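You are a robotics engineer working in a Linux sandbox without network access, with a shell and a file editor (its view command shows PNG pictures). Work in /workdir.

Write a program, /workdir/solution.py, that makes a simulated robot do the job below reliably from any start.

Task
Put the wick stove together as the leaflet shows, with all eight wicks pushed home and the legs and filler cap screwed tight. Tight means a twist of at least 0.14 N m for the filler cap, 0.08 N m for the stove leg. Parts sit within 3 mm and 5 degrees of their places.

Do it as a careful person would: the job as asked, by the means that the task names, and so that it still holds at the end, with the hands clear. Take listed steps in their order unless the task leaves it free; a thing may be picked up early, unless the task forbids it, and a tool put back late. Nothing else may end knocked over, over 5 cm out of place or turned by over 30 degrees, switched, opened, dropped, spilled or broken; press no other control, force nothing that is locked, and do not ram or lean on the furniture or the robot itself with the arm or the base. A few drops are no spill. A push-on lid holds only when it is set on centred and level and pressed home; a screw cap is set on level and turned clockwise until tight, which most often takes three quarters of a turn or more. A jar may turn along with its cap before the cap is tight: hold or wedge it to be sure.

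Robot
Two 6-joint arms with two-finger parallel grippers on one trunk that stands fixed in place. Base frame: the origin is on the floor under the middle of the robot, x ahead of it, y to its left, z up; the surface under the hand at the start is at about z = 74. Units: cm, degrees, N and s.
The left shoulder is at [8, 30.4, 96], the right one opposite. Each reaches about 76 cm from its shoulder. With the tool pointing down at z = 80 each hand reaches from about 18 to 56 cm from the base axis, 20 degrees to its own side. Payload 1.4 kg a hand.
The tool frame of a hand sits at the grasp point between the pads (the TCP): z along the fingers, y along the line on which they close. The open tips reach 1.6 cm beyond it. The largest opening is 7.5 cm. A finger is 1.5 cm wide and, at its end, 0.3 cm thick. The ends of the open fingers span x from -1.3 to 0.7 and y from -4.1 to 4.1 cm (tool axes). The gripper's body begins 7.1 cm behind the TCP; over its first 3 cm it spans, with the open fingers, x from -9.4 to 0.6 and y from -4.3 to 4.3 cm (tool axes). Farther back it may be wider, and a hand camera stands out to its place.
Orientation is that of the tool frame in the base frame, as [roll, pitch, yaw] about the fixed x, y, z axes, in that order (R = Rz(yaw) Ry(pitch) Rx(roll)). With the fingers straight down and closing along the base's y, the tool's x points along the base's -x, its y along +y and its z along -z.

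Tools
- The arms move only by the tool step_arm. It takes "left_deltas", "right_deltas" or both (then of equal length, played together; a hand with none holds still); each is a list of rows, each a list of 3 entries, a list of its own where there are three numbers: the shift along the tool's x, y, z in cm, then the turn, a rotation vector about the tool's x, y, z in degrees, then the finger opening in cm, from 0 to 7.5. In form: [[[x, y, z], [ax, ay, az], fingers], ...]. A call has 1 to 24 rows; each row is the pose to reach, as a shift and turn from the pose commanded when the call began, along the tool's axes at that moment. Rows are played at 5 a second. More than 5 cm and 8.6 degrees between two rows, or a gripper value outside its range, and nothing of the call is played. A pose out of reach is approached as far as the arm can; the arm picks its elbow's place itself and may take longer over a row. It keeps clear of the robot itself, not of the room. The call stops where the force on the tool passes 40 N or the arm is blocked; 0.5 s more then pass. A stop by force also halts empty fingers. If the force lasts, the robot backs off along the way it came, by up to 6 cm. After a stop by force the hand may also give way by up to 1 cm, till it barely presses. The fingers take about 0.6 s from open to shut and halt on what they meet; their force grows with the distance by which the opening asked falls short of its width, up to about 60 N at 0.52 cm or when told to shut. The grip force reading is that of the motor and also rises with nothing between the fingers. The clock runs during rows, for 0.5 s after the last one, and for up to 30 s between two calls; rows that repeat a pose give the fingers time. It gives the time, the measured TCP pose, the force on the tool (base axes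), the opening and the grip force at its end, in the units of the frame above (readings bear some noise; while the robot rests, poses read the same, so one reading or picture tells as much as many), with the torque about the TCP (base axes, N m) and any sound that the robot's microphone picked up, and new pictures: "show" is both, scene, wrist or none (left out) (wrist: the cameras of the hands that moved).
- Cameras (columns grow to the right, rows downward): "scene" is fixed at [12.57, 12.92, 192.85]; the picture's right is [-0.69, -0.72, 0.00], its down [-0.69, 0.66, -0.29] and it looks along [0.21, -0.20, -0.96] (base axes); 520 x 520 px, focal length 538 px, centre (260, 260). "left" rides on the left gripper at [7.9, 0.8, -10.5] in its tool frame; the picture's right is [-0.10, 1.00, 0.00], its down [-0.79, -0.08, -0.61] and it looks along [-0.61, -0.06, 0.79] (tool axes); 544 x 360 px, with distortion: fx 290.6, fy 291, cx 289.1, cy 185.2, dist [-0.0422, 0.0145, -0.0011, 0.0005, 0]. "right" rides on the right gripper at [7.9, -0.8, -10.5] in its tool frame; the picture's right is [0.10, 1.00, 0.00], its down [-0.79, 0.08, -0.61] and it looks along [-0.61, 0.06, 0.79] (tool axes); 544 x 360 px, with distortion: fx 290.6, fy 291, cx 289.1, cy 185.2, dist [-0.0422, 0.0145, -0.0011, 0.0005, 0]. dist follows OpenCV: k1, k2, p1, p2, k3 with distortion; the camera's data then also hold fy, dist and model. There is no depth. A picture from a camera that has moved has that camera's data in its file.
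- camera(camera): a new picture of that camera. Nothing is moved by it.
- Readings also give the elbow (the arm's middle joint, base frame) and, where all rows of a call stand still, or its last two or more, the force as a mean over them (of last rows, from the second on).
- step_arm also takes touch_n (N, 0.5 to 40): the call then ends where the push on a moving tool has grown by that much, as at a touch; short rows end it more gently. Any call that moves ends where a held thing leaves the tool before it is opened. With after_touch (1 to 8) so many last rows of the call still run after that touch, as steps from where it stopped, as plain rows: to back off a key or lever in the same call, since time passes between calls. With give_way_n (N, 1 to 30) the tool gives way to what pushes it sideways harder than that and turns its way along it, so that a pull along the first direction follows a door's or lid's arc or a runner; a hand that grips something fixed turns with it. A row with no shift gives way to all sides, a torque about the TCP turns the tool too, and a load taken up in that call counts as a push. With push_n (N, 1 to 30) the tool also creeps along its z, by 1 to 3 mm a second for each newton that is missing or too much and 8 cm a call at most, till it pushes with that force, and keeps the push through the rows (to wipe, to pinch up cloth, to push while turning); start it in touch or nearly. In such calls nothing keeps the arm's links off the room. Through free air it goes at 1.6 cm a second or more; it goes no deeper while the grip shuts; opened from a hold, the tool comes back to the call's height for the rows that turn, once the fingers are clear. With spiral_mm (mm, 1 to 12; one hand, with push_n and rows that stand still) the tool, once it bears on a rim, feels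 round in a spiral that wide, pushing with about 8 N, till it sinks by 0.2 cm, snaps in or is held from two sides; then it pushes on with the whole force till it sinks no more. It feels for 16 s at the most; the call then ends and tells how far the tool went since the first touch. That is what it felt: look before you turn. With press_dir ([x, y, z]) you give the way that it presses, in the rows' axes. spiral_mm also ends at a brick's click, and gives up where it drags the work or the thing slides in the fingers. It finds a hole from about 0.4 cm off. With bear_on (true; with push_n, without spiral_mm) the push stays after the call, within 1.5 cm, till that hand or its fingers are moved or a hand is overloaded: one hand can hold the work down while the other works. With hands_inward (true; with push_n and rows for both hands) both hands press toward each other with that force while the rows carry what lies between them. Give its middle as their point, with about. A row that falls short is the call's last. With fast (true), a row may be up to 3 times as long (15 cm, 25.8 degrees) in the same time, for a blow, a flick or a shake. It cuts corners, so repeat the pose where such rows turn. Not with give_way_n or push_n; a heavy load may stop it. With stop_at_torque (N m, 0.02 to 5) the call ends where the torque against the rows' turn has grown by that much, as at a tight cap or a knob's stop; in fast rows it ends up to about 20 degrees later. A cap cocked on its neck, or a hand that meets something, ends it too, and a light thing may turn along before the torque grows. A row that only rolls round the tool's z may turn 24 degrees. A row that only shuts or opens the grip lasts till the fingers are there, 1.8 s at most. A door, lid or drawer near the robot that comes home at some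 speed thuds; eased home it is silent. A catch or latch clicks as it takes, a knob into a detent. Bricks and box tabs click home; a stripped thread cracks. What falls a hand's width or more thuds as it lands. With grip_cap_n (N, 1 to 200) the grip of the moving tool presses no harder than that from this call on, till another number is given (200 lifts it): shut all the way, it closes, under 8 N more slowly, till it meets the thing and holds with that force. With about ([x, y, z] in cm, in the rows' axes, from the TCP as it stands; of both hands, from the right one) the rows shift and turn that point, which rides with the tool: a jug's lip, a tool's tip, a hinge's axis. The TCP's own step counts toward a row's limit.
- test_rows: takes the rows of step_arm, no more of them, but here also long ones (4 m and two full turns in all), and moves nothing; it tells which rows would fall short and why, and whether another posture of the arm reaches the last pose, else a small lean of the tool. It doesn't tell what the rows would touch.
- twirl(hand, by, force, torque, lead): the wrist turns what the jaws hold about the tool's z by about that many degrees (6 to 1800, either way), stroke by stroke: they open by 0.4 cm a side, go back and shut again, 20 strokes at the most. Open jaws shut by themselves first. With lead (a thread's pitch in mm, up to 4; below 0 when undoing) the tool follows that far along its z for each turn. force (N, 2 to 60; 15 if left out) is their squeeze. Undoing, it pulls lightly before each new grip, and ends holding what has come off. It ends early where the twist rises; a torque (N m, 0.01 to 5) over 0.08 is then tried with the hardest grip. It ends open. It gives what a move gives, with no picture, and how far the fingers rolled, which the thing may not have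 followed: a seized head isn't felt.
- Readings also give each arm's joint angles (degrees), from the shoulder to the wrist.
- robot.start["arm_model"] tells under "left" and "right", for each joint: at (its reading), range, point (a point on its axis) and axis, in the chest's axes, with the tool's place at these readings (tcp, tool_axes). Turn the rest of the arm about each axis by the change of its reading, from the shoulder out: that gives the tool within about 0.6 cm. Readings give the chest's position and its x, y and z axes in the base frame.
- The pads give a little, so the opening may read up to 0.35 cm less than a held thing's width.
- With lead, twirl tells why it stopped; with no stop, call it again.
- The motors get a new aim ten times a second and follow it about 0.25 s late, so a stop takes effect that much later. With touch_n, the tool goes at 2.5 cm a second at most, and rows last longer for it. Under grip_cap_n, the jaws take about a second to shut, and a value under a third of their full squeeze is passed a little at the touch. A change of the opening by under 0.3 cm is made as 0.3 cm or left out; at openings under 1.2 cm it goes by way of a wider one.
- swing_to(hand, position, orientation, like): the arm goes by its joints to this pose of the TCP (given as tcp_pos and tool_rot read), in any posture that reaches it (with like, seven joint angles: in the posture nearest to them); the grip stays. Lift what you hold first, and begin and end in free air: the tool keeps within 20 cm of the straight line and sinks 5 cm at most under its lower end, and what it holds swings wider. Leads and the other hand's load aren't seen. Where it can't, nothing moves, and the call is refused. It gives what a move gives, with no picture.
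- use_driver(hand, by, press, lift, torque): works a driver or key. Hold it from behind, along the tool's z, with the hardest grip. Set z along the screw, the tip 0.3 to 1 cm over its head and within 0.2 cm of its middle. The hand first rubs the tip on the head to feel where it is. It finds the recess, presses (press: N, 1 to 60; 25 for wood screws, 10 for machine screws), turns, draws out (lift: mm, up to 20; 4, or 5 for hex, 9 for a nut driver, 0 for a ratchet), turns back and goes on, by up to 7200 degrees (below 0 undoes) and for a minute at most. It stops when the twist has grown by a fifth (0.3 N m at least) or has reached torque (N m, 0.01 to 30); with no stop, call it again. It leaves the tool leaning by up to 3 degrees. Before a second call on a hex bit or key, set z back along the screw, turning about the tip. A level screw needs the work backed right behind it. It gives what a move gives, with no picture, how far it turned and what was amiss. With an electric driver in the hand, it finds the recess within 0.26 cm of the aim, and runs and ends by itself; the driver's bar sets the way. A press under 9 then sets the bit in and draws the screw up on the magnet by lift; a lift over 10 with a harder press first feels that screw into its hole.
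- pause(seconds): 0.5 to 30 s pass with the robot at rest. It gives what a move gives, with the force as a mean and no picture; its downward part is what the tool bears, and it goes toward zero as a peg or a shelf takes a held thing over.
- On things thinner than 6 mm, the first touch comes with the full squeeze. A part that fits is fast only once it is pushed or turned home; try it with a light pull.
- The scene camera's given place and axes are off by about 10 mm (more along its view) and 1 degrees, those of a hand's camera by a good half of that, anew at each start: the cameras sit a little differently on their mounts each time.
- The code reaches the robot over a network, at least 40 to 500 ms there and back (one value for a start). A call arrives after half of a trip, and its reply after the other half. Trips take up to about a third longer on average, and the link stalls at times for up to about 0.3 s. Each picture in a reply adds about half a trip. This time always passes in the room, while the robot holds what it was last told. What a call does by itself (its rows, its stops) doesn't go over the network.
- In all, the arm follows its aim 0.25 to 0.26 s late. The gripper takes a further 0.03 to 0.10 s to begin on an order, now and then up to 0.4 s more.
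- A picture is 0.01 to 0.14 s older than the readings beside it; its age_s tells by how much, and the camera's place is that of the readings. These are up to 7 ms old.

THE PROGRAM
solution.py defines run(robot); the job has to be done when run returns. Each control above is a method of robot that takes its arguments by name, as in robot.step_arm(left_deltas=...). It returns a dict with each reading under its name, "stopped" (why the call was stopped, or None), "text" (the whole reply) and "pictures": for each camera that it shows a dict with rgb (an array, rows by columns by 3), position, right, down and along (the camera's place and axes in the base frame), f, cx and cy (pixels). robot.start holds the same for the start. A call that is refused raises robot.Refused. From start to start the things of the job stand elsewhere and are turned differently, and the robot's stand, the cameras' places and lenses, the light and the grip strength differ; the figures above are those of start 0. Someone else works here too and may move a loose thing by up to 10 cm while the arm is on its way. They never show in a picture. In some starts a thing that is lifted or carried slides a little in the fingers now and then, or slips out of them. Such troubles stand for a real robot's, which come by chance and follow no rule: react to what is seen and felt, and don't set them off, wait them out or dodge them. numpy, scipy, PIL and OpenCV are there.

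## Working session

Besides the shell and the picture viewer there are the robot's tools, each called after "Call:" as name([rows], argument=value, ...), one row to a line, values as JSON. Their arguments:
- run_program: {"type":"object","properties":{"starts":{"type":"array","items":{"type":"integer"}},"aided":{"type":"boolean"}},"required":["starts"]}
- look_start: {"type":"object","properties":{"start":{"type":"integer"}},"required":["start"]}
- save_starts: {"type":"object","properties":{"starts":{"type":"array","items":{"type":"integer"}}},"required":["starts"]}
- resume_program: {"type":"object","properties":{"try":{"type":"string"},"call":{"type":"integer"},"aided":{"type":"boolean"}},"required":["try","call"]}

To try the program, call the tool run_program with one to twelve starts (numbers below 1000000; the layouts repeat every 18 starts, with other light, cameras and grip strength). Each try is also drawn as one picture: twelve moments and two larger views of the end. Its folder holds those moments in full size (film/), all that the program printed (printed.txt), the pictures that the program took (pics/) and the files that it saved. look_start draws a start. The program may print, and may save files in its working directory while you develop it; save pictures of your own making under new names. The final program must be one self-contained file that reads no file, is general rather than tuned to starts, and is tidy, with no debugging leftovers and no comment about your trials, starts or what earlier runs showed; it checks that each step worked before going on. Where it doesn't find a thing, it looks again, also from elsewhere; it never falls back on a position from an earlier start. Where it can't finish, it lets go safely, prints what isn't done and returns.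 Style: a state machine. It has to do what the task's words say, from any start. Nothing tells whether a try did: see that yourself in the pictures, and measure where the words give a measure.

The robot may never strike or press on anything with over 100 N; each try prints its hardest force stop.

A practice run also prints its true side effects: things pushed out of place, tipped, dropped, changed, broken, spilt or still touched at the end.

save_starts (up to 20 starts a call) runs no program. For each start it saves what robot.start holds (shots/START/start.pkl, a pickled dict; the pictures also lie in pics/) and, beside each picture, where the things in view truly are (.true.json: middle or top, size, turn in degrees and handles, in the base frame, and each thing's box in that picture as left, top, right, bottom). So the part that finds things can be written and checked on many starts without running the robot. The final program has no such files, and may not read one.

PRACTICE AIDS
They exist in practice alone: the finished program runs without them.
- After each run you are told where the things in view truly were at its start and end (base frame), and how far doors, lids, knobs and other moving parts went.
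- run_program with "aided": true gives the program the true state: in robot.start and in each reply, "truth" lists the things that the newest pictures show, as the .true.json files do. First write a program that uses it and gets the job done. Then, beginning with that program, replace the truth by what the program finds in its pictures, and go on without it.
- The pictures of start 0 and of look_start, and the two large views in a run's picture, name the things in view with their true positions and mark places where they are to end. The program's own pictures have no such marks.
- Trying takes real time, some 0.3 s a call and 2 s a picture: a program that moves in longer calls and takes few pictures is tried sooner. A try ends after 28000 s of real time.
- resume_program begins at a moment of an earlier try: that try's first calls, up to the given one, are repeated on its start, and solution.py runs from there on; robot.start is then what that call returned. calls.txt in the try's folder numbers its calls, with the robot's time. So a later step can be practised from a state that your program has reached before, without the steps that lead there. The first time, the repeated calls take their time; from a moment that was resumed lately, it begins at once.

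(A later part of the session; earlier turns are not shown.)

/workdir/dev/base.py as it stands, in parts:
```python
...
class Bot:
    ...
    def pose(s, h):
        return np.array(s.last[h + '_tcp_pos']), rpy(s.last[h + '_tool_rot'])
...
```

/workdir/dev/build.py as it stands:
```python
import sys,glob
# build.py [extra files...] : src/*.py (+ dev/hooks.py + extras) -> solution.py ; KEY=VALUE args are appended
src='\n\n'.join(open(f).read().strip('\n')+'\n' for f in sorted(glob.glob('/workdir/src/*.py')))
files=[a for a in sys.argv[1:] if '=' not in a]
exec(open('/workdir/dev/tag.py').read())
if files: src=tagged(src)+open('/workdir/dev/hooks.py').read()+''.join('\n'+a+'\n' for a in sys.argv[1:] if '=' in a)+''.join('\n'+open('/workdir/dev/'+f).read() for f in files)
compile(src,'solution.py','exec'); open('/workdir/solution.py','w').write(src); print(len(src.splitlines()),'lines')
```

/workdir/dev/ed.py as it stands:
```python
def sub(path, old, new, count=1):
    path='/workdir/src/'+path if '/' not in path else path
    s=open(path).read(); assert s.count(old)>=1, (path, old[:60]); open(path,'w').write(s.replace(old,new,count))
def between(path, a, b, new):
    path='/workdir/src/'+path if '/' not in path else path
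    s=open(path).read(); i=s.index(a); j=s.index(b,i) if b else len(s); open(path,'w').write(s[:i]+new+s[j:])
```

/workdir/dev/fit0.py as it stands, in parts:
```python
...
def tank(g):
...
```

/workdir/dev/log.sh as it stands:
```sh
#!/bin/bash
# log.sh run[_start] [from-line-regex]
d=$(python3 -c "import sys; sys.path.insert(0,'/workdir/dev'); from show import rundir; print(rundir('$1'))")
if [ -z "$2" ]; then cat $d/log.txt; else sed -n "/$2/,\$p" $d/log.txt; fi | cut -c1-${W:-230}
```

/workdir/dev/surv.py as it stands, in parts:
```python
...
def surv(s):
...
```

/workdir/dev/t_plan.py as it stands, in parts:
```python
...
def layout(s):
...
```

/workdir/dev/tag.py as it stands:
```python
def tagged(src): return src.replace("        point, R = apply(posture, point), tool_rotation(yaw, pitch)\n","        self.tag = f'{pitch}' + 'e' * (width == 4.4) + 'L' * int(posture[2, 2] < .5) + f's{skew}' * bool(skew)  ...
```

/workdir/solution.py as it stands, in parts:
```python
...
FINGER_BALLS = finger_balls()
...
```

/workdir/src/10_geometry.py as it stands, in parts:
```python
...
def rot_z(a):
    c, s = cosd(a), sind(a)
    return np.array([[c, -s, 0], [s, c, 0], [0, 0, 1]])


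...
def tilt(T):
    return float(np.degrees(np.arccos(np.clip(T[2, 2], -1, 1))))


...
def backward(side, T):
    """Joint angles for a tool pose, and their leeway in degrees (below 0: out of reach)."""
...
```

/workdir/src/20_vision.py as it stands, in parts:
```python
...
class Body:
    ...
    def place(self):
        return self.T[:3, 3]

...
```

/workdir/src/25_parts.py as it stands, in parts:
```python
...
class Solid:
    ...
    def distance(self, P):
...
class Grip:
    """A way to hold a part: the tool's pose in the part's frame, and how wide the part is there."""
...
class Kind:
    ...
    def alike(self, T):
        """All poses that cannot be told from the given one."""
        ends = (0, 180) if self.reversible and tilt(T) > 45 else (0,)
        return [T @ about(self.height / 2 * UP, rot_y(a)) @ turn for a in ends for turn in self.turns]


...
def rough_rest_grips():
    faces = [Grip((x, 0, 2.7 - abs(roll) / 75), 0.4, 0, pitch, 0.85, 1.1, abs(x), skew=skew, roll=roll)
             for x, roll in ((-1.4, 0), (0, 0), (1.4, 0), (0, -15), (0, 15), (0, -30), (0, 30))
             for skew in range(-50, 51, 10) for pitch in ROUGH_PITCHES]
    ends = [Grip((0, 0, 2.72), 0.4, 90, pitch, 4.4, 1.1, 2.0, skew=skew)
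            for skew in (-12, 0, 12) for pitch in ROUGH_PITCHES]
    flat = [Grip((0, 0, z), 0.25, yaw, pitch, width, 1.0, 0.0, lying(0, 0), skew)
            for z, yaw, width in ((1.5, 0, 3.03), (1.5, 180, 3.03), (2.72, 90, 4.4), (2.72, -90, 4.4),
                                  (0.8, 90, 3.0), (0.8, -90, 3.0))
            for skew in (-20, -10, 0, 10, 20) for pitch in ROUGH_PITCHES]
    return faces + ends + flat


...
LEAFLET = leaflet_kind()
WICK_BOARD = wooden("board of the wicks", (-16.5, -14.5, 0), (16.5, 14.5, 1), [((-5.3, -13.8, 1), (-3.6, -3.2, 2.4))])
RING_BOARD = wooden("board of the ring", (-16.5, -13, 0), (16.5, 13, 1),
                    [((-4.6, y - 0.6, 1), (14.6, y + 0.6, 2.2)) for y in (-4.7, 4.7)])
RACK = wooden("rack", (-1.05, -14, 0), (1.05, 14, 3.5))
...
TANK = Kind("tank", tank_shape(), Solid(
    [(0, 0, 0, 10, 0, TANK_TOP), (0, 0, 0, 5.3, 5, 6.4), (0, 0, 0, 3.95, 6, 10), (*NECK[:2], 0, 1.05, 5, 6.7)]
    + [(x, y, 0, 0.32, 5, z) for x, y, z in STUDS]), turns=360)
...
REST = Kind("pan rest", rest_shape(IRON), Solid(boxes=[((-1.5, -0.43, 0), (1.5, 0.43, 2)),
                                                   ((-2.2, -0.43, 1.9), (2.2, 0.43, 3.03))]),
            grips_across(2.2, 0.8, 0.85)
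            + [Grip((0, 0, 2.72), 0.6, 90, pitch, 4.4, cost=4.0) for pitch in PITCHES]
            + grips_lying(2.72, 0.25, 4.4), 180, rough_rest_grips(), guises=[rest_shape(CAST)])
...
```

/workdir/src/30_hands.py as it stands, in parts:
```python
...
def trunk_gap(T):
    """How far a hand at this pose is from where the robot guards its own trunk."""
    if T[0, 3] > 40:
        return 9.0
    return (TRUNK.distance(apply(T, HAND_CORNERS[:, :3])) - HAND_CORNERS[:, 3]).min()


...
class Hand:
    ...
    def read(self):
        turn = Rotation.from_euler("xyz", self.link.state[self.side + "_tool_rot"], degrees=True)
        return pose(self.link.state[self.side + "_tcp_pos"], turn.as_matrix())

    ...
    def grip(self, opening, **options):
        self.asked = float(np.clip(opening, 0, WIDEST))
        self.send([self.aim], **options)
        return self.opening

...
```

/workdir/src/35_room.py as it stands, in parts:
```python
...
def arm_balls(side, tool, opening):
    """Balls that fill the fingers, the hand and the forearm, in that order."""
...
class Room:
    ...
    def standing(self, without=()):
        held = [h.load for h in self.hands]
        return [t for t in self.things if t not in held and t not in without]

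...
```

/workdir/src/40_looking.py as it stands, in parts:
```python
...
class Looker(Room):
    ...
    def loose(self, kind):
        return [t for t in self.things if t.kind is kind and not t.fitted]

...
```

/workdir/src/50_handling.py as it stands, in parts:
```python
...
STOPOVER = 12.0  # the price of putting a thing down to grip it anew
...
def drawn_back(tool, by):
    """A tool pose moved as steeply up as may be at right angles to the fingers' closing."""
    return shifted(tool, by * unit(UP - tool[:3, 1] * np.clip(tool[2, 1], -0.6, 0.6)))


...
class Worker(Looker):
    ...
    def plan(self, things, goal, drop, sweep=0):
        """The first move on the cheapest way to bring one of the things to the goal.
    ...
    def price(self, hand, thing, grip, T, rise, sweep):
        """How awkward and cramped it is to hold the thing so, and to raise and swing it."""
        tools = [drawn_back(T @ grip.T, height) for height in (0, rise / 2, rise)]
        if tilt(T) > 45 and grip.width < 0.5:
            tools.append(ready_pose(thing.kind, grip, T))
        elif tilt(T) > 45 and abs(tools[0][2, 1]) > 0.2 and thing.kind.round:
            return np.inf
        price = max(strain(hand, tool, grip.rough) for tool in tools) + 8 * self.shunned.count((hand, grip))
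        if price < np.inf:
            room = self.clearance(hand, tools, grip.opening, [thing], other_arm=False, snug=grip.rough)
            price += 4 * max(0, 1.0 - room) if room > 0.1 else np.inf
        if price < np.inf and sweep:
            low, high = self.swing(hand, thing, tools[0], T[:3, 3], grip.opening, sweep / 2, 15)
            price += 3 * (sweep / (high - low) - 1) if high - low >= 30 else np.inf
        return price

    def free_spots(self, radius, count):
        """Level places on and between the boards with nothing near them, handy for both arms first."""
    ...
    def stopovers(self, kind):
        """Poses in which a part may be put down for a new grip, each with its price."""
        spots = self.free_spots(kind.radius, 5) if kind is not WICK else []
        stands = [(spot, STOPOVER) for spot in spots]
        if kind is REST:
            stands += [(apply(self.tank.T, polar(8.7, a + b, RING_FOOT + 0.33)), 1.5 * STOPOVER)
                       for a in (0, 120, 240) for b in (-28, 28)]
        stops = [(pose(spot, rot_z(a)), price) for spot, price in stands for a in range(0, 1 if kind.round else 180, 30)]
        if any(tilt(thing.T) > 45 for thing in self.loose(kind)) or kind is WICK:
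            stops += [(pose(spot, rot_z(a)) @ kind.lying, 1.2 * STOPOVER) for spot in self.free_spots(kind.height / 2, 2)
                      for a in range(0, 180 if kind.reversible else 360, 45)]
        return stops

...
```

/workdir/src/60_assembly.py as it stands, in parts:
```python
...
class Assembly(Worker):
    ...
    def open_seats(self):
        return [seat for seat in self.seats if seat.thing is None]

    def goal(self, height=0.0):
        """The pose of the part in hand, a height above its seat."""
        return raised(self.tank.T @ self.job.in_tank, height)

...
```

```bash
cd /workdir && cat > /tmp/t7.py <<'E'
exec(open('/workdir/dev/t_plan.py').read().split("if __name__")[0])
w=layout(10); w.things=[t for t in w.things if t.kind in (TANK,REST,RACK,WICK_BOARD,RING_BOARD,LEAFLET) and t.place[0]>18]
r=[t for t in w.things if t.kind is REST][-1]; h=w.hands[1]
S=surv(10); print([(t['name'],t['centre'],t['yaw']) for t in S['all'] if t['name'] in('pan rest','stove tank','cotton wick')][:5],r.place)
out=[]
for yaw,width,xs,skews in ((0,.85,(-1.6,0,1.6),range(-50,51,10)),(90,4.4,(0,),(-20,-10,0,10,20))):
  for x in xs:
   for skew in skews:
    for roll in range(-45,46,15):
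      for pitch in range(-50,75,5):
        g=Grip((x,0,2.7-abs(roll)/75),.4,yaw,pitch,width,1.1,0,skew=skew,roll=roll)
        for k,T in enumerate(REST.alike(r.T)):
            tools=[drawn_back(T@g.T,z) for z in (0,1.5,3)]
            if backward('right',tools[0])[1]<-3 or trunk_gap(tools[0])<-.5: continue
            lee=min(backward('right',x_)[1] for x_ in tools); tg=min(trunk_gap(x_) for x_ in tools)
            if lee>-3 and tg>-.5:
                b=np.vstack([arm_balls('right',t,g.opening)[None] for t in tools]); d=(w.distance(b[...,:3].reshape(-1,3),w.standing([r]),9)-b[...,3].ravel()).reshape(3,-1); nf=2*len(FINGER_BALLS)
                c=min(d[:,:nf].min(),d[:,nf:].min()+.4)
                out.append((min(lee/4,tg,3*c+.3),yaw,x,k,skew,roll,pitch,lee,tg,d[:,:nf].min(),d[:,nf:].min(),*backward('right',tools[0])[0]))
np.set_printoptions(linewidth=200,suppress=True)
print(np.array(sorted(out,reverse=True)[:25]).round(1))
E
python3 /tmp/t7.py > /tmp/o10 & cat > /tmp/t8.py <<'E'
exec(open('/workdir/dev/t_plan.py').read().split("if __name__")[0])
w=layout(2); 
for seat in w.seats:
    if seat.kind is not REST:
        t=w.loose(seat.kind)[0]; t.T=w.tank.T@seat.T; t.fitted=True; seat.thing=t
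r=w.loose(REST)[-1]
print([ (T[:3,3].round(),round(tilt(T))) for T,p in w.stopovers(REST)][::6])
for seat in w.open_seats():
    try: p=w.plan([r],w.tank.T@seat.T,seat.entry); print(p.price,p.grip.tag,p.goal[:3,3],tilt(p.goal))
    except Trouble as e: print(e)
E
python3 /tmp/t8.py; wait; cat /tmp/o10
```

```text
[(array([ 36., -14.,  75.]), 0), (array([ 45., -14.,  75.]), 0), (array([32., 28., 75.]), 0), (array([ 45., -23.,  75.]), 0), (array([32., 37., 75.]), 0), (array([45.,  4., 93.]), 0), (array([47., 12., 93.]), 0), (array([39., 18., 93.]), 0), (array([32., 15., 93.]), 0), (array([30.,  6., 93.]), 0), (array([37.,  1., 93.]), 0), (array([30., -2., 74.]), 90), (array([31., -3., 74.]), 90), (array([46., -5., 74.]), 90)]
no hand can bring the pan rest to its place
no hand can bring the pan rest to its place
no hand can bring the pan rest to its place
[('stove tank', [39.8, 8.5, 79.0], -95.0), ('cotton wick', [25.5, -8.8, 80.2], -90.0), ('cotton wick', [25.5, -12.3, 80.2], -90.0), ('cotton wick', [25.5, -15.8, 80.2], -90.0), ('cotton wick', [25.5, -19.3, 80.2], -90.0)] [ 19.45 -31.51  74.  ]
[[   0.2    0.     1.6    1.     0.   -30.    25.    16.7    0.2   -0.     1.7   -6.6   26.4  135.5   52.3  108.4  101.3]
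 [   0.2    0.     1.6    0.     0.    30.    25.    30.3    0.2   -0.     1.5  -16.5   24.1  138.2   46.6   63.8  -87.6]
 [   0.2    0.     1.6    0.   -40.    15.     5.    23.1    0.2   -0.     4.    -7.9    7.2  151.9   26.6   75.2  -39. ]
 [   0.2    0.     0.     0.     0.    30.    15.    33.1    0.2    0.     1.8  -12.6   23.8  137.7   46.9   71.9  -84.1]
 [   0.1    0.     1.6    1.    10.   -30.    20.    25.6    0.1   -0.     1.8   -6.4   24.5  137.3   49.   108.7   92.4]
 [   0.1    0.     1.6    0.   -50.    15.     0.    25.5    0.1    0.     3.8   -8.    10.2  149.5   27.7   76.9  -29.9]
 [   0.     0.     1.6    1.    10.   -30.    25.    21.8    0.2   -0.1    1.6   -2.4   25.4  136.9   50.2  111.6   96.2]
 [   0.     0.     1.6    0.     0.    30.    20.    33.7    0.5   -0.1    1.7  -12.5   23.7  137.9   46.2   66.9  -83.9]
 [   0.     0.    -1.6    0.     0.    30.     5.    33.2    0.     0.1    1.9   -8.6   24.6  137.4   46.8   79.9  -80.8]
 [   0.     0.    -1.6    1.     0.   -30.    15.    17.1    0.    -0.1    2.3   -6.5   25.5  135.6   51.1   98.5  100.9]
 [   0.     0.     0.     0.    10.    30.    15.    28.4    0.3   -0.1    1.9   -8.5   24.5  136.8   48.6   74.8  -89.6]
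 [   0.     0.     1.6    0.   -50.    15.     5.    21.7    0.     0.2    4.1  -10.6    5.9  153.3   24.4   74.6  -31.4]
 [   0.     0.     0.     0.    10.    30.    25.    21.1    0.    -0.1    1.6  -16.5   25.9  136.    50.8   68.9  -96.9]
 [   0.     0.     0.     0.    10.    30.    20.    24.8    0.2   -0.1    1.8  -12.5   24.9  136.5   49.6   71.8  -93.2]
 [  -0.     0.    -1.6    0.    10.    30.     5.    31.7   -0.     0.1    2.    -4.4   24.4  137.9   47.3   82.7  -86. ]
 [  -0.     0.     1.6    0.     0.    30.    30.    26.6   -0.     0.1    1.3  -20.5   25.1  138.3   47.3   60.7  -91.4]
 [  -0.     0.     1.6    1.    10.   -30.    15.    29.2   -0.     0.     1.9  -10.4   24.   137.6   48.1  105.7   88.7]
 [  -0.1    0.    -1.6    0.    20.    30.    15.    19.7   -0.1   -0.1    1.9   -8.4   24.6  137.2   50.1   79.8  -98.3]
 [  -0.1    0.     0.     0.     0.    30.    20.    30.1   -0.1    0.2    1.8  -16.6   23.9  137.8   47.4   68.8  -87.8]
 [  -0.1    0.    -1.6    0.    20.    30.    10.    23.3   -0.1   -0.1    2.    -4.4   24.   138.1   48.6   82.7  -94.7]
 [  -0.1    0.     1.6    1.    20.   -30.    10.    33.8   -0.1   -0.     2.   -10.3   23.6  138.    46.1  105.5   79.8]
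 [  -0.1    0.    -1.6    0.    20.    30.    20.    16.1   -0.1   -0.1    1.8  -12.4   25.6  136.1   51.7   77.1 -101.9]
 [  -0.1    0.     1.6    1.     0.   -30.    30.    12.9    0.6   -0.1    1.5   -2.7   28.   134.5   54.   111.   105.1]
 [  -0.1    0.    -1.6    0.     0.    30.     0.    33.4    0.2   -0.1    1.9   -4.7   25.6  137.    46.6   82.9  -77.5]
 [  -0.1    0.     1.6    1.    20.   -30.     5.    33.9   -0.1   -0.1    2.   -14.3   24.5  137.4   46.1  102.4   76.5]]
```

```bash
cd /workdir && cat > /tmp/e.py <<'E'
exec(open('/workdir/dev/ed.py').read())
sub('50_handling.py','''            stops += [(pose(spot, rot_z(a)) @ kind.lying, 1.2 * STOPOVER) for spot in self.free_spots(kind.height / 2, 2)
                      for a in range(0, 180 if kind.reversible else 360, 45)]''','''            stops += [(pose(spot, rot_z(a)) @ kind.lying, 1.2 * STOPOVER)
                      for spot in self.free_spots(max(kind.radius, kind.height / 2), 4)
                      for a in range(0, 180 if kind.reversible else 360, 45)]''')
sub('50_handling.py','''            price += 4 * max(0, 1.0 - room) if room > 0.1 else np.inf''','''            price += max(0, 4 - 4 * room, 5 - 15 * room) if room > (-0.3 if grip.rough else 0.1) else np.inf''')
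sub('25_parts.py','''for x, roll in ((-1.4, 0), (0, 0), (1.4, 0), (0, -15), (0, 15), (0, -30), (0, 30))
             for skew''','''for x in (-1.4, 0, 1.4) for roll in range(-30, 31, 15)
             for skew''')
E
python3 /tmp/e.py; time python3 /tmp/t8.py & time python3 dev/t_plan.py 10; wait
```

```text
10 [40.  8.] cap:l-10/35(22) res:l20e res:r10r30(41)>T>l30 60s
[(array([ 36., -14.,  75.]), 0), (array([ 45., -14.,  75.]), 0), (array([32., 28., 75.]), 0), (array([ 45., -23.,  75.]), 0), (array([32., 37., 75.]), 0), (array([45.,  4., 93.]), 0), (array([47., 12., 93.]), 0), (array([39., 18., 93.]), 0), (array([32., 15., 93.]), 0), (array([30.,  6., 93.]), 0), (array([37.,  1., 93.]), 0), (array([ 36., -12.,  75.]), 90), (array([ 38., -14.,  75.]), 90), (array([ 45., -15.,  75.]), 90), (array([30., 28., 75.]), 90), (array([ 45., -21.,  75.]), 90), (array([ 47., -23.,  75.]), 90)]
54.69383143038158 25L [ 35.37 -12.83  75.43] 90.0
36.654783776162716 25L [ 35.37 -12.83  75.43] 90.0
36.364894336100235 25L [ 35.37 -12.83  75.43] 90.0
real	1m1.152s
user	1m0.830s
sys	0m0.124s

real	1m3.924s
user	1m3.176s
sys	0m0.263s
```

```bash
cd /workdir; rm -rf runs/023_start*/pics/*_left.png.bak 2>/dev/null; df -h /workdir | tail -1; du -sh runs; python3 dev/build.py x4.py
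```

```text
/dev/vda        252G  2.8G   79G   4% /
1.3G	runs
2507 lines
```

Call:
run_program(starts=[8,9,10,11,12,13,14,15], aided=true)

```text
start 8: the program ran to its end; ended at 1339 s after 632 calls; force stops 1, the hardest at 40 N; side effects: none; picture: runs/024_start8/film.png
truly, at the start (base frame, cm): stove tank middle [41.9, 20.8, 79.0], turned -91.0 degrees; cotton wick middle [25.5, 1.2, 80.2], turned -90.0 degrees; cotton wick middle [25.5, -2.3, 80.2], turned -90.0 degrees; cotton wick middle [25.5, -5.8, 80.2], turned -90.0 degrees; cotton wick middle [25.5, -9.3, 80.2], turned -90.0 degrees; cotton wick middle [25.5, -12.8, 80.2], turned -90.0 degrees; cotton wick middle [25.5, -16.3, 80.2], turned -90.0 degrees; cotton wick middle [25.5, -19.8, 80.2], turned -90.0 degrees; cotton wick middle [25.5, -23.3, 80.2], turned -90.0 degrees; narrow pierced sleeve middle [23.5, 12.7, 77.5], turned 177.0 degrees; flame spreader middle [34.5, -9.0, 76.3], turned -90.0 degrees; wide pierced sleeve middle [50.6, -9.7, 79.9], turned 14.0 degrees; burner casing middle [48.4, -23.5, 81.2], turned -164.0 degrees; top ring middle [44.5, 45.5, 77.0], turned -90.0 degrees; pan rest middle [28.5, -20.5, 76.5], turned -87.0 degrees; pan rest middle [32.8, -30.7, 75.5], turned -7.0 degrees
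truly, at the end (base frame, cm): stove tank middle [41.6, 20.9, 79.0], turned -93.0 degrees; narrow pierced sleeve middle [41.6, 20.9, 84.9], turned -171.0 degrees; flame spreader middle [41.6, 20.9, 89.0], turned -63.0 degrees; wide pierced sleeve middle [50.6, -9.7, 79.9], turned 14.0 degrees; burner casing middle [48.4, -23.5, 81.2], turned -164.0 degrees; top ring middle [44.5, 45.5, 77.0], turned -90.0 degrees; pan rest middle [28.5, -20.5, 76.5], turned -87.0 degrees; pan rest middle [32.8, -30.7, 75.5], turned -7.0 degrees; pan rest middle [43.4, 6.0, 74.4], turned -162.0 degrees; filler cap middle [33.7, 21.4, 80.4], turned 2.0 degrees; stove leg middle [27.0, 55.5, 81.9], turned 90.0 degrees; stove leg middle [27.0, 49.7, 81.9], turned 90.0 degrees; stove leg middle [27.0, 43.9, 81.9], turned 90.0 degrees; napkin middle [35.6, -42.9, 75.5], its own corners [[38.2, -40.4, 74.0], [42.6, -46.4, 75.9], [36.8, -56.0, 74.1], [24.5, -33.9, 74.1]], 38% lying open; ring board middle [39.5, 45.5, 75.2], turned -90.0 degrees; red tray middle [37.5, -67.0, 76.0], turned -90.0 degrees
pick_up: the fingers missed the wick
pick_up: the fingers missed the wick
fetch: no hand can bring the wide sleeve to its place
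pick_up: the wide sleeve is not where it was
pick_up: the wide sleeve is not where it was
fetch: no hand can bring the wide sleeve to its place
pick_up: the wide sleeve is not where it was
pick_up: the wide sleeve is not where it was
pick_up: the wide sleeve is not where it was
pick_up: the wide sleeve is not where it was
Not fitted: wide sleeve, casing, leg, leg, leg, top ring, pan rest, pan rest, pan rest

start 9: the program ran to its end; ended at 1182 s after 684 calls; force stops 0; side effects: none; picture: runs/024_start9/film.png
truly, at the start (base frame, cm): stove tank middle [47.7, -2.9, 79.0], turned -88.0 degrees; cotton wick middle [35.5, -18.8, 80.2], turned -90.0 degrees; cotton wick middle [35.5, -22.3, 80.2], turned -90.0 degrees; cotton wick middle [35.5, -25.8, 80.2], turned -90.0 degrees; cotton wick middle [35.5, -29.3, 80.2], turned -90.0 degrees; cotton wick middle [35.5, -32.8, 80.2], turned -90.0 degrees; cotton wick middle [35.5, -36.3, 80.2], turned -90.0 degrees; cotton wick middle [35.5, -39.8, 80.2], turned -90.0 degrees; cotton wick middle [35.5, -43.3, 80.2], turned -90.0 degrees; narrow pierced sleeve middle [44.5, -20.0, 78.5], turned -90.0 degrees; flame spreader middle [44.5, -29.0, 76.3], turned -90.0 degrees; wide pierced sleeve middle [53.7, -24.3, 79.9], turned 178.0 degrees; burner casing middle [63.3, -39.5, 81.2], turned 131.0 degrees; top ring middle [53.2, 27.5, 77.0], turned -88.0 degrees; pan rest middle [46.1, -48.8, 75.5], turned -89.0 degrees; pan rest middle [29.9, -37.5, 75.5], turned 96.0 degrees
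truly, at the end (base frame, cm): stove tank middle [47.6, -3.0, 79.0], turned -89.0 degrees; narrow pierced sleeve middle [47.6, -2.9, 84.9], turned -59.0 degrees; flame spreader middle [47.5, -2.9, 89.0], turned -89.0 degrees; wide pierced sleeve middle [47.5, -3.0, 85.3], turned -154.0 degrees; burner casing middle [47.6, -2.9, 85.7], turned 173.0 degrees; top ring middle [53.2, 27.5, 77.0], turned -88.0 degrees; pan rest middle [46.1, -48.8, 75.5], turned -89.0 degrees; pan rest middle [29.9, -37.5, 75.5], turned 96.0 degrees; pan rest middle [39.1, -47.6, 75.5], turned -68.0 degrees; filler cap middle [39.7, -3.0, 80.4], turned -81.0 degrees; stove leg middle [52.4, 1.5, 80.3], turned 24.0 degrees; stove leg middle [35.5, 31.0, 81.9], turned 101.0 degrees; stove leg middle [67.6, 4.1, 74.8], turned 3.0 degrees; napkin middle [45.6, -62.9, 75.5], its own corners [[48.2, -60.4, 74.0], [52.6, -66.4, 75.9], [46.8, -76.0, 74.1], [34.5, -53.9, 74.1]], 38% lying open; wick board middle [49.5, -31.0, 76.2], turned -90.0 degrees
pick_up: the leg slipped out of the fingers
fasten: the fingers lost the leg
regrip: the leg is not where it was
fasten: the fingers lost the leg
regrip: the leg is not where it was
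pick_up: the leg cannot be gripped that way
fetch: no hand can bring the leg to its place
fetch: no hand can bring the leg to its place
Not fitted: leg, leg, leg, top ring, pan rest, pan rest, pan rest

start 10: the program ran to its end; ended at 2077 s after 1375 calls; force stops 0; side effects: none; picture: runs/024_start10/film.png
truly, at the start (base frame, cm): stove tank middle [39.8, 8.5, 79.0], turned -95.0 degrees; cotton wick middle [25.5, -8.8, 80.2], turned -90.0 degrees; cotton wick middle [25.5, -12.3, 80.2], turned -90.0 degrees; cotton wick middle [25.5, -15.8, 80.2], turned -90.0 degrees; cotton wick middle [25.5, -19.3, 80.2], turned -90.0 degrees; cotton wick middle [25.5, -22.8, 80.2], turned -90.0 degrees; cotton wick middle [25.5, -26.3, 80.2], turned -90.0 degrees; cotton wick middle [25.5, -29.8, 80.2], turned -90.0 degrees; cotton wick middle [25.5, -33.3, 80.2], turned -90.0 degrees; narrow pierced sleeve middle [30.2, -11.5, 78.5], turned -171.0 degrees; flame spreader middle [34.5, -19.0, 76.3], turned -90.0 degrees; wide pierced sleeve middle [51.1, -15.8, 79.9], turned 77.0 degrees; burner casing middle [37.0, -32.2, 81.2], turned -77.0 degrees; top ring middle [43.7, 36.4, 77.0], turned -92.0 degrees; pan rest middle [24.4, -1.3, 75.5], turned 5.0 degrees; pan rest middle [20.3, -31.3, 75.5], turned 71.0 degrees
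truly, at the end (base frame, cm): stove tank middle [39.8, 8.5, 79.0], turned -94.0 degrees; narrow pierced sleeve middle [39.8, 8.5, 84.9], turned 169.0 degrees; flame spreader middle [39.7, 8.5, 89.0], turned -65.0 degrees; wide pierced sleeve middle [39.9, 8.5, 85.3], turned 87.0 degrees; burner casing middle [39.9, 8.6, 85.7], turned -20.0 degrees; top ring middle [39.8, 8.5, 93.1], turned 145.0 degrees; pan rest middle [44.6, 15.3, 94.1], turned 55.0 degrees; pan rest middle [31.5, 9.2, 94.1], turned -6.0 degrees; pan rest middle [43.4, 0.9, 94.1], turned 114.0 degrees; filler cap middle [31.9, 9.1, 80.4], turned 33.0 degrees; stove leg middle [48.4, 7.8, 86.5], turned 11.0 degrees; stove leg middle [34.9, 1.4, 86.5], turned 10.0 degrees; stove leg middle [36.1, 16.3, 86.5], turned 40.0 degrees; napkin middle [35.6, -52.9, 75.5], its own corners [[38.2, -50.4, 74.0], [42.6, -56.4, 75.9], [36.8, -66.0, 74.1], [24.5, -43.9, 74.1]], 38% lying open; ring board middle [38.7, 36.5, 75.2], turned -92.0 degrees; red tray middle [37.5, -77.0, 76.0], turned -90.0 degrees
insert: the pan rest does not go in
insert: the pan rest does not go in
insert: the pan rest is not seen in the fingers
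insert: the pan rest is not seen in the fingers
The stove is put together.

start 11: the program ran to its end; ended at 1336 s after 878 calls; force stops 1, the hardest at 40 N; side effects: none; picture: runs/024_start11/film.png
truly, at the start (base frame, cm): stove tank middle [53.5, 8.0, 79.0], turned -90.0 degrees; cotton wick middle [40.5, -8.7, 80.2], turned -90.0 degrees; cotton wick middle [40.5, -12.2, 80.2], turned -90.0 degrees; cotton wick middle [40.5, -15.7, 80.2], turned -90.0 degrees; cotton wick middle [40.5, -19.2, 80.2], turned -90.0 degrees; cotton wick middle [40.5, -22.7, 80.2], turned -90.0 degrees; cotton wick middle [40.5, -26.2, 80.2], turned -90.0 degrees; cotton wick middle [40.5, -29.7, 80.2], turned -90.0 degrees; cotton wick middle [40.5, -33.2, 80.2], turned -90.0 degrees; narrow pierced sleeve middle [53.6, -7.0, 78.5], turned -73.0 degrees; flame spreader middle [49.5, -19.0, 76.3], turned -90.0 degrees; wide pierced sleeve middle [73.8, -20.5, 79.5], turned 54.0 degrees; burner casing middle [61.5, -38.1, 80.9], turned -175.0 degrees; top ring middle [59.5, 35.5, 77.0], turned -90.0 degrees; pan rest middle [52.0, -38.9, 75.5], turned -73.0 degrees; pan rest middle [60.6, -25.1, 76.5], turned 69.0 degrees
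truly, at the end (base frame, cm): stove tank middle [48.9, 8.2, 79.0], turned -83.0 degrees; narrow pierced sleeve middle [48.9, 8.1, 84.9], turned -38.0 degrees; flame spreader middle [48.9, 8.1, 89.0], turned -70.0 degrees; wide pierced sleeve middle [73.8, -20.5, 79.5], turned 54.0 degrees; burner casing middle [61.5, -38.1, 80.9], turned -175.0 degrees; top ring middle [59.5, 35.5, 77.0], turned -90.0 degrees; pan rest middle [52.0, -38.9, 75.5], turned -73.0 degrees; pan rest middle [60.6, -25.1, 76.5], turned 69.0 degrees; pan rest middle [34.8, -12.6, 75.5], turned -102.0 degrees; filler cap middle [41.0, 7.2, 80.4], turned 176.0 degrees; stove leg middle [42.0, 45.5, 81.9], turned 90.0 degrees; stove leg middle [42.0, 39.7, 81.9], turned 90.0 degrees; stove leg middle [42.0, 33.9, 81.9], turned 90.0 degrees; napkin middle [50.7, -52.9, 75.5], its own corners [[53.2, -50.4, 74.0], [57.6, -56.4, 75.9], [51.9, -66.0, 74.1], [39.5, -43.9, 74.1]], 38% lying open
fetch: no hand can bring the filler cap to its place
inspect: the wick does not sit right
inspect: the wick does not sit right
insert: the narrow sleeve does not go in
pick_up: the wide sleeve is not where it was
pick_up: the wide sleeve is not where it was
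pick_up: the wide sleeve is not where it was
pick_up: the wide sleeve is not where it was
fetch: no hand can bring the wide sleeve to its place
fetch: no hand can bring the wide sleeve to its place
pick_up: the wide sleeve is not where it was
pick_up: the wide sleeve is not where it was
Not fitted: wide sleeve, casing, leg, leg, leg, top ring, pan rest, pan rest, pan rest

start 12: the program ran to its end; ended at 2716 s after 1488 calls; force stops 0; side effects: none; picture: runs/024_start12/film.png
truly, at the start (base frame, cm): stove tank middle [59.0, 2.0, 79.0], turned -87.0 degrees; cotton wick middle [45.5, -13.8, 80.2], turned -90.0 degrees; cotton wick middle [45.5, -17.3, 80.2], turned -90.0 degrees; cotton wick middle [45.5, -20.8, 80.2], turned -90.0 degrees; cotton wick middle [45.5, -24.3, 80.2], turned -90.0 degrees; cotton wick middle [45.5, -27.8, 80.2], turned -90.0 degrees; cotton wick middle [45.5, -31.3, 80.2], turned -90.0 degrees; cotton wick middle [45.5, -34.8, 80.2], turned -90.0 degrees; cotton wick middle [45.5, -38.3, 80.2], turned -90.0 degrees; narrow pierced sleeve middle [43.3, 2.5, 77.5], turned 104.0 degrees; flame spreader middle [54.5, -24.0, 76.3], turned -90.0 degrees; wide pierced sleeve middle [68.0, -17.5, 79.9], turned -90.0 degrees; burner casing middle [69.5, -30.4, 81.2], turned -84.0 degrees; top ring middle [62.2, 30.0, 77.0], turned -89.0 degrees; pan rest middle [73.0, -40.2, 76.5], turned 110.0 degrees; pan rest middle [46.9, -46.2, 75.5], turned -165.0 degrees
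truly, at the end (base frame, cm): stove tank middle [56.3, 1.8, 79.0], turned -102.0 degrees; narrow pierced sleeve middle [56.3, 1.8, 84.9], turned 93.0 degrees; flame spreader middle [56.4, 1.9, 89.0], turned -57.0 degrees; wide pierced sleeve middle [56.3, 1.9, 85.3], turned -77.0 degrees; burner casing middle [56.3, 1.9, 85.7], turned -58.0 degrees; top ring middle [56.4, 1.8, 93.1], turned -102.0 degrees; pan rest middle [48.1, 3.5, 94.1], turned 167.0 degrees; pan rest middle [61.9, 8.1, 94.1], turned -132.0 degrees; pan rest middle [59.0, -6.1, 94.1], turned -72.0 degrees; filler cap middle [48.5, 3.4, 80.4], turned 49.0 degrees; stove leg middle [50.5, -4.6, 86.5], turned 29.0 degrees; stove leg middle [53.6, 10.0, 86.5], turned 62.0 degrees; stove leg middle [64.7, 0.1, 86.5], turned 60.0 degrees; napkin middle [55.6, -57.9, 75.5], its own corners [[58.2, -55.4, 74.0], [62.6, -61.4, 75.9], [56.8, -71.0, 74.1], [44.5, -48.9, 74.1]], 38% lying open
inspect: the wick does not sit right
inspect: the wick does not sit right
inspect: the wick does not sit right
inspect: the wick does not sit right
insert: the pan rest is not seen in the fingers
insert: the pan rest is not seen in the fingers
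The stove is put together.

start 13: the program ran to its end; ended at 1920 s after 981 calls; force stops 1, the hardest at 40 N; side effects: none; picture: runs/024_start13/film.png
truly, at the start (base frame, cm): stove tank middle [45.0, 13.0, 79.0], turned -89.0 degrees; cotton wick middle [30.5, -3.7, 80.2], turned -90.0 degrees; cotton wick middle [30.5, -7.2, 80.2], turned -90.0 degrees; cotton wick middle [30.5, -10.7, 80.2], turned -90.0 degrees; cotton wick middle [30.5, -14.2, 80.2], turned -90.0 degrees; cotton wick middle [30.5, -17.7, 80.2], turned -90.0 degrees; cotton wick middle [30.5, -21.2, 80.2], turned -90.0 degrees; cotton wick middle [30.5, -24.7, 80.2], turned -90.0 degrees; cotton wick middle [30.5, -28.2, 80.2], turned -90.0 degrees; narrow pierced sleeve middle [38.0, -2.4, 78.5], turned 61.0 degrees; flame spreader middle [39.5, -14.0, 76.3], turned -90.0 degrees; wide pierced sleeve middle [48.8, -11.9, 79.9], turned 0.0 degrees; burner casing middle [45.6, -28.6, 81.2], turned -145.0 degrees; top ring middle [49.4, 39.6, 77.0], turned -90.0 degrees; pan rest middle [26.6, -21.4, 75.5], turned 89.0 degrees; pan rest middle [26.0, -12.1, 74.4], turned -63.0 degrees
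truly, at the end (base frame, cm): stove tank middle [44.8, 13.3, 79.0], turned -90.0 degrees; narrow pierced sleeve middle [44.8, 13.3, 84.9], turned 63.0 degrees; flame spreader middle [44.8, 13.4, 89.0], turned -59.0 degrees; wide pierced sleeve middle [44.8, 13.3, 85.3], turned 23.0 degrees; burner casing middle [44.8, 13.3, 85.7], turned -95.0 degrees; top ring middle [44.9, 13.3, 93.1], turned -90.0 degrees; pan rest middle [49.1, 20.5, 94.1], turned -122.0 degrees; pan rest middle [36.5, 13.4, 94.1], turned 180.0 degrees; pan rest middle [49.0, 5.9, 94.1], turned -61.0 degrees; filler cap middle [36.9, 13.3, 80.4], turned -20.0 degrees; stove leg middle [40.5, 20.7, 86.5], turned 2.0 degrees; stove leg middle [53.4, 13.3, 86.5], turned 46.0 degrees; stove leg middle [40.5, 5.8, 86.5], turned 15.0 degrees; napkin middle [40.7, -47.9, 75.5], its own corners [[43.2, -45.4, 74.0], [47.6, -51.4, 75.9], [41.9, -61.0, 74.1], [29.5, -38.9, 74.1]], 38% lying open; ring board middle [44.4, 39.6, 75.2], turned -90.0 degrees; red tray middle [42.5, -72.0, 76.0], turned -90.0 degrees
fetch: no hand can bring the wide sleeve to its place
pick_up: the right arm was held up
pick_up: the pan rest is not where it was
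The stove is put together.

start 14: the program ran to its end; ended at 1570 s after 882 calls; force stops 0; side effects: none; picture: runs/024_start14/film.png
truly, at the start (base frame, cm): stove tank middle [45.4, 14.9, 79.0], turned -88.0 degrees; cotton wick middle [30.5, -3.7, 80.2], turned -90.0 degrees; cotton wick middle [30.5, -7.2, 80.2], turned -90.0 degrees; cotton wick middle [30.5, -10.7, 80.2], turned -90.0 degrees; cotton wick middle [30.5, -14.2, 80.2], turned -90.0 degrees; cotton wick middle [30.5, -17.7, 80.2], turned -90.0 degrees; cotton wick middle [30.5, -21.2, 80.2], turned -90.0 degrees; cotton wick middle [30.5, -24.7, 80.2], turned -90.0 degrees; cotton wick middle [30.5, -28.2, 80.2], turned -90.0 degrees; narrow pierced sleeve middle [31.9, -33.2, 77.5], turned -10.0 degrees; flame spreader middle [39.5, -14.0, 76.3], turned -90.0 degrees; wide pierced sleeve middle [44.7, -3.9, 79.9], turned 12.0 degrees; burner casing middle [51.9, -23.8, 81.2], turned -174.0 degrees; top ring middle [47.2, 42.4, 77.0], turned -93.0 degrees; pan rest middle [49.8, -33.1, 75.5], turned -13.0 degrees; pan rest middle [41.5, -22.8, 76.5], turned -53.0 degrees
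truly, at the end (base frame, cm): stove tank middle [45.3, 15.0, 79.0], turned -88.0 degrees; cotton wick middle [46.5, 18.2, 81.2], turned -43.0 degrees; narrow pierced sleeve middle [45.4, 15.1, 84.9], turned 81.0 degrees; flame spreader middle [45.3, 15.2, 89.0], turned -88.0 degrees; wide pierced sleeve middle [45.3, 15.1, 85.3], turned 30.0 degrees; burner casing middle [45.4, 15.1, 85.7], turned -139.0 degrees; top ring middle [47.2, 42.4, 77.0], turned -93.0 degrees; pan rest middle [49.8, -33.1, 75.5], turned -13.0 degrees; pan rest middle [41.5, -22.8, 76.5], turned -53.0 degrees; pan rest middle [62.8, -17.7, 75.5], turned -128.0 degrees; filler cap middle [37.4, 14.7, 80.4], turned 65.0 degrees; stove leg middle [30.2, 53.2, 81.9], turned 88.0 degrees; stove leg middle [41.3, 7.4, 86.5], turned 32.0 degrees; stove leg middle [53.9, 15.4, 86.5], turned 50.0 degrees; napkin middle [40.7, -47.9, 75.5], its own corners [[43.2, -45.4, 74.0], [47.6, -51.4, 75.9], [41.9, -61.0, 74.1], [29.5, -38.9, 74.1]], 38% lying open; ring board middle [42.2, 42.6, 75.2], turned -93.0 degrees
pick_up: the fingers missed the wick
fetch: no hand can bring the narrow sleeve to its place
pick_up: the fingers missed the narrow sleeve
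pick_up: the leg slipped out of the fingers
pick_up: the fingers missed the leg
fetch: no hand can bring the leg to its place
fetch: no hand can bring the leg to its place
fetch: no hand can bring the leg to its place
pick_up: the leg cannot be gripped that way
pick_up: the leg is not where it was
fetch: no hand can bring the leg to its place
fetch: no hand can bring the leg to its place
Not fitted: leg, top ring, pan rest, pan rest, pan rest

start 15: the program ran to its end; ended at 1473 s after 920 calls; force stops 0; side effects: none; picture: runs/024_start15/film.png
truly, at the start (base frame, cm): stove tank middle [44.7, 17.7, 79.0], turned -91.0 degrees; cotton wick middle [35.5, 1.3, 80.2], turned -90.0 degrees; cotton wick middle [35.5, -2.2, 80.2], turned -90.0 degrees; cotton wick middle [35.5, -5.7, 80.2], turned -90.0 degrees; cotton wick middle [35.5, -9.2, 80.2], turned -90.0 degrees; cotton wick middle [35.5, -12.7, 80.2], turned -90.0 degrees; cotton wick middle [35.5, -16.2, 80.2], turned -90.0 degrees; cotton wick middle [35.5, -19.7, 80.2], turned -90.0 degrees; cotton wick middle [35.5, -23.2, 80.2], turned -90.0 degrees; narrow pierced sleeve middle [47.5, -0.1, 78.5], turned -131.0 degrees; flame spreader middle [44.5, -9.0, 76.3], turned -90.0 degrees; wide pierced sleeve middle [60.4, -8.0, 79.9], turned 67.0 degrees; burner casing middle [57.6, -22.9, 81.2], turned 104.0 degrees; top ring middle [53.6, 45.9, 77.0], turned -86.0 degrees; pan rest middle [31.0, -27.4, 75.5], turned -141.0 degrees; pan rest middle [30.9, -7.9, 75.5], turned 59.0 degrees
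truly, at the end (base frame, cm): stove tank middle [44.7, 17.8, 79.0], turned -93.0 degrees; narrow pierced sleeve middle [44.7, 17.8, 84.9], turned -105.0 degrees; flame spreader middle [44.7, 17.8, 89.0], turned -64.0 degrees; wide pierced sleeve middle [44.7, 17.8, 85.3], turned 70.0 degrees; burner casing middle [44.8, 17.8, 85.7], turned 159.0 degrees; top ring middle [44.7, 17.9, 93.1], turned -92.0 degrees; pan rest middle [36.3, 18.2, 94.1], turned -2.0 degrees; pan rest middle [49.2, 25.0, 94.1], turned -124.0 degrees; pan rest middle [48.6, 10.4, 94.1], turned 118.0 degrees; filler cap middle [36.8, 18.2, 80.4], turned 29.0 degrees; stove leg middle [40.7, 25.5, 86.5], turned 87.0 degrees; stove leg middle [53.3, 17.4, 86.5], turned 39.0 degrees; stove leg middle [40.0, 10.6, 86.5], turned 42.0 degrees; napkin middle [45.7, -42.9, 75.5], its own corners [[48.2, -40.4, 74.0], [52.6, -46.4, 75.9], [46.9, -56.0, 74.1], [34.5, -33.9, 74.1]], 38% lying open; red tray middle [47.5, -67.0, 76.0], turned -90.0 degrees; ring board middle [48.6, 45.6, 75.2], turned -86.0 degrees
The stove is put together.
```

```bash
cd /workdir; cp -r src bak/src_run24; ONLY=1 dev/sum.sh 024; cat dev/l.sh dev/mfits.py dev/refit.py
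```

```text
=== 8
#134 181s filler(20,36) l-10 via  [31.9 8.39 74. ] V V filler(32,8) l20 p 1085d
#422 169s wick(26,-19) l30 !fingers missed wick@750 wick(25,-20) l30 !fingers missed wick@804 wick(25,-20) l30 p L0.14 I[0.05 0.12 0.13] T0.07,0.03,0.,1
end t 1339 !no hand can bring wide sleeve to its place@1089 wide(59,43) l50 V V !wide sleeve is not where it was@1134 wide(52,43) l50 V !wide sleeve is not where it was@1171 !no hand can bring wide sleeve to its place@1190 wide(51,45) l60 V !wide sleeve is not where it was@1226 wide(55,35) l60 V !wide sleeve is not where it was@1258 wide(53,27) l50 V !wide sleeve is not where it was@1292 wide(54,31) l60 V !wide sleeve is not where it was@1334 real 1768 s
=== 9
end t 1182 leg(35,31) l40 !leg slipped out of fingers@855 leg(36,26) l40 pp !fingers lost leg@939 V !leg is not where it was@950 leg(35,37) l40 p !fingers lost leg@1036 V !leg is not where it was@1047 leg(42,41) l0L via  [ 41.81 -19.19 75. ] V !leg cannot be gripped that way@1102 !no hand can bring leg to its place@1106 !no hand can bring leg to its place@1148 real 1704 s
=== 10
#1285 542s pan(47,-39) r40 ppppppppppppp !pan rest does not go in@1607 ppppppppppppp !pan rest does not go in@1840 pan(24,-2) l20e p !pan rest is not seen in fingers@1884 p I[0.05 -0.07 1.19] T0.11,-0.17,-0.17,0
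#1373 113s pan(20,-32) r-5s-10r15 via  [ 32.57 -12.16 75. ] pan(33,-12) l10 p !pan rest is not seen in fingers@2047 p I[0.2 -0.01 0.37] T0.08,0.12,-0.17,0
end t 2077 real 3739 s
=== 11
#168 169s !no hand can bring filler cap to its place@123 filler(46,21) l50 ppp 1112d T0.06,-0.04,-0.02,0
#345 102s wick(40,-20) r40 p L3.52 I[0.04 3.63 0.12] I[0.05 3.6 0.44] !wick does not sit right@508 L0.53 I[0.04 0.97 0.19] I[0.05 1.59 0.21] !wick does not sit right@536 L-0.15 I[0.07 0.15 0.14] T0.05,-0.03,0.1,1
#689 239s narrow(53,-9) r40 pppppppppppppp !narrow sleeve does not go in@970 pp I[0.15 -0.03 0.51] T0.09,-0.11,-0.1,0
end t 1336 wide(65,15) l60 V !wide sleeve is not where it was@1043 wide(61,15) l60 V !wide sleeve is not where it was@1100 wide(48,22) l60 V V V !wide sleeve is not where it was@1165 wide(58,25) l-20 V !wide sleeve is not where it was@1220 !no hand can bring wide sleeve to its place@1253 !no hand can bring wide sleeve to its place@1277 wide(77,33) l60 V !wide sleeve is not where it was@1304 wide(65,24) l60 V !wide sleeve is not where it was@1331 real 2064 s
=== 12
#318 233s wick(46,-18) l50 ppp L3.0 I[0.04 3.24 1.2 ] I[0.17 3.29 1.13] !wick does not sit right@462 L1.88 I[0.43 2.44 0.71] I[0.21 2.9 0.63] !wick does not sit right@498 L1.69 I[0.25 2.23 0.71] I[0.27 2.97 2.08] !wick does not sit right@536 L0.76 I[0.21 1.1 0.37] I[0.11 1.14 0.4 ] !wick does not sit right@569 L-0.24 I[0.07 -0.04 0.24] T0.11,-0.05,0.,1
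#1240 106s pan(47,-47) r10 via  [ 52.81 -18.74 75. ] pan(53,-19) l-40eL p I[0.13 -0.1 1.28] T-0.02,-0.05,-0.17,0
#1486 367s pan(73,-41) r-30eL via  [46.81 21.42 75. ] pan(47,21) l30 p !pan rest is not seen in fingers@2536 p !pan rest is not seen in fingers@2555 pan(47,30) l40 pppppp I[0.04 -0.06 0.26] T0.04,-0.04,-0.17,0
end t 2716 real 4059 s
=== 13
#539 155s !no hand can bring wide sleeve to its place@838 wide(48,-11) l40 ppppp I[0.12 0.19 0.36] T0.,0.,-0.05,0
#979 267s pan(26,-10) r25L via  [36.44 9.69 92.75] !right arm was held up@1684 pan(26,-10) l35eLs-10 via  [ 41.63 -11.97 75.43] V V pan(42,-12) r-30eL V !pan rest is not where it was@1782 pan(33,-17) r10eL via  [36.25 18.91 92.75] pan(36,19) l10 p I[0.09 -0.02 0.73] T0.11,0.1,-0.17,0
end t 1920 real 3014 s
=== 14
#379 84s wick(31,-25) r40 !fingers missed wick@562 wick(31,-25) r40 p L-0.11 I[0.02 0.01 0.14] T0.06,0.09,0.,1
#517 192s !no hand can bring narrow sleeve to its place@684 narrow(23,24) l-30Ls25 via  [32.7 4.87 74. ] V !fingers missed narrow sleeve@765 narrow(32,-34) r40 pp I[0.09 0.02 1.29] T0.1,-0.,-0.1,0
#719 155s leg(31,53) l30 !leg slipped out of fingers@1054 leg(31,41) l30 p 1124d
end t 1570 leg(36,51) l35L via  [50.55 -6.05 75.8 ] !fingers missed leg@1373 !no hand can bring leg to its place@1389 !no hand can bring leg to its place@1410 !no hand can bring leg to its place@1432 leg(47,54) l30Ls25 via  [50.55 -6.05 75.8 ] V V !leg cannot be gripped that way@1482 leg(48,52) l55L via  [50.55 -6.05 75.8 ] V !leg is not where it was@1505 !no hand can bring leg to its place@1518 !no hand can bring leg to its place@1551 real 2463 s
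=== 15
end t 1473 real 2271 s
#!/bin/bash
# l.sh run regex [n] : compact log from the first line matching regex
W=400 /workdir/dev/log.sh "$1" "$2" | grep -v "fit[0-9]* tank \[.*a=0.[6-9]" | sed 's/STOP stopped in row \([0-9]*\) ([a-z]* hand): \(.\{22\}\).*/STOP \1 \2 /; s/ Mz [-0-9.]*//; s/array//' | cut -c1-${W:-150} | head -${3:-60}
# mfits.py cols scale WxH run:idx[b] ... : logged fits of several runs -> /tmp/a.png  (suffix b = before, n = no overlay)
src=open('/workdir/dev/fits.py').read().split("if __name__")[0]; exec(src)
ims=[]; box=tuple(map(int,sys.argv[3].split('x'))); C={}
for a in sys.argv[4:]:
    run,a=a.split(':')
    if run not in C: C[run]=fits(run)
    F=C[run][int(a.rstrip('bn'))]; shots,b0,b1,oth=unpack(run,F)
    for s in shots:
        B=b0 if a[-1]=='b' else b1; bx=box
        if a[-1]=='n':
            c=s.project(apply(B[0].T,B[0].shape.creases[:,:3])); c=(c.min(0)+c.max(0))/2; x0=int(np.clip(c[0]-box[0]/2,0,s.size[0]-box[0])); y0=int(np.clip(c[1]-box[1]/2,0,s.size[1]-box[1])); bx=(x0,y0,x0+box[0],y0+box[1]); B=[]
        ims.append(draw(s,B,oth,sc=float(sys.argv[2]),box=bx,gamma=.8,label=f"{run}:{a} #{s.call[0]} {F['agreement']:.2f}"))
if os.path.exists('/tmp/a.png'): os.remove('/tmp/a.png')
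tile(ims,int(sys.argv[1]))
# helpers: logged(runs, kind, when) -> list of (run, idx); refit(run, idx, **changes)
exec(open('/workdir/dev/fits.py').read().split("if __name__")[0])
import re
_F={}
def F_of(run):
    if run not in _F: _F[run]=fits(run)
    return _F[run]
def logged(nums,kind):
    """(run, idx, state, n-th fit of the kind in that state)"""
    out=[]
    for num in nums:
        for d in sorted(glob.glob(f'/workdir/runs/{num:03d}_start*')):
            run=f"{num}_{d.split('start')[-1]}"; state='';n=0
            for l in open(d+'/log.txt'):
                if l.startswith('-- '): state=l.split()[1]; n=0
                m=re.match(r'\s+fit(\d+) '+kind+r' \[',l)
                if m: out.append((run,int(m[1]),state,n)); n+=1
    return out
def refit(run,idx,spread=None,**k):
    F=F_of(run)[idx]; shots,b0,b1,oth=unpack(run,F); T0=b0[0].T
    out=match(shots,b0,F['spread'] if spread is None else spread,*F['a'],**{**F['k'],'others':oth,**k})
    return out,shots,b0,oth,T0
def brief(out,T0,z=0):
    c=apply(T0,(0,0,z)); R=T0[:3,:3].T
    return f"a{out.agreement:.2f} n{out.points:<3d} d{','.join('%5.2f'%x for x in R@(apply(out.motion,c)-c))} r{','.join('%4.1f'%x for x in R@to_rotvec(out.motion))}"
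def save(ims,cols):
    if os.path.exists('/tmp/a.png'): os.remove('/tmp/a.png')
    tile(ims,cols)
```

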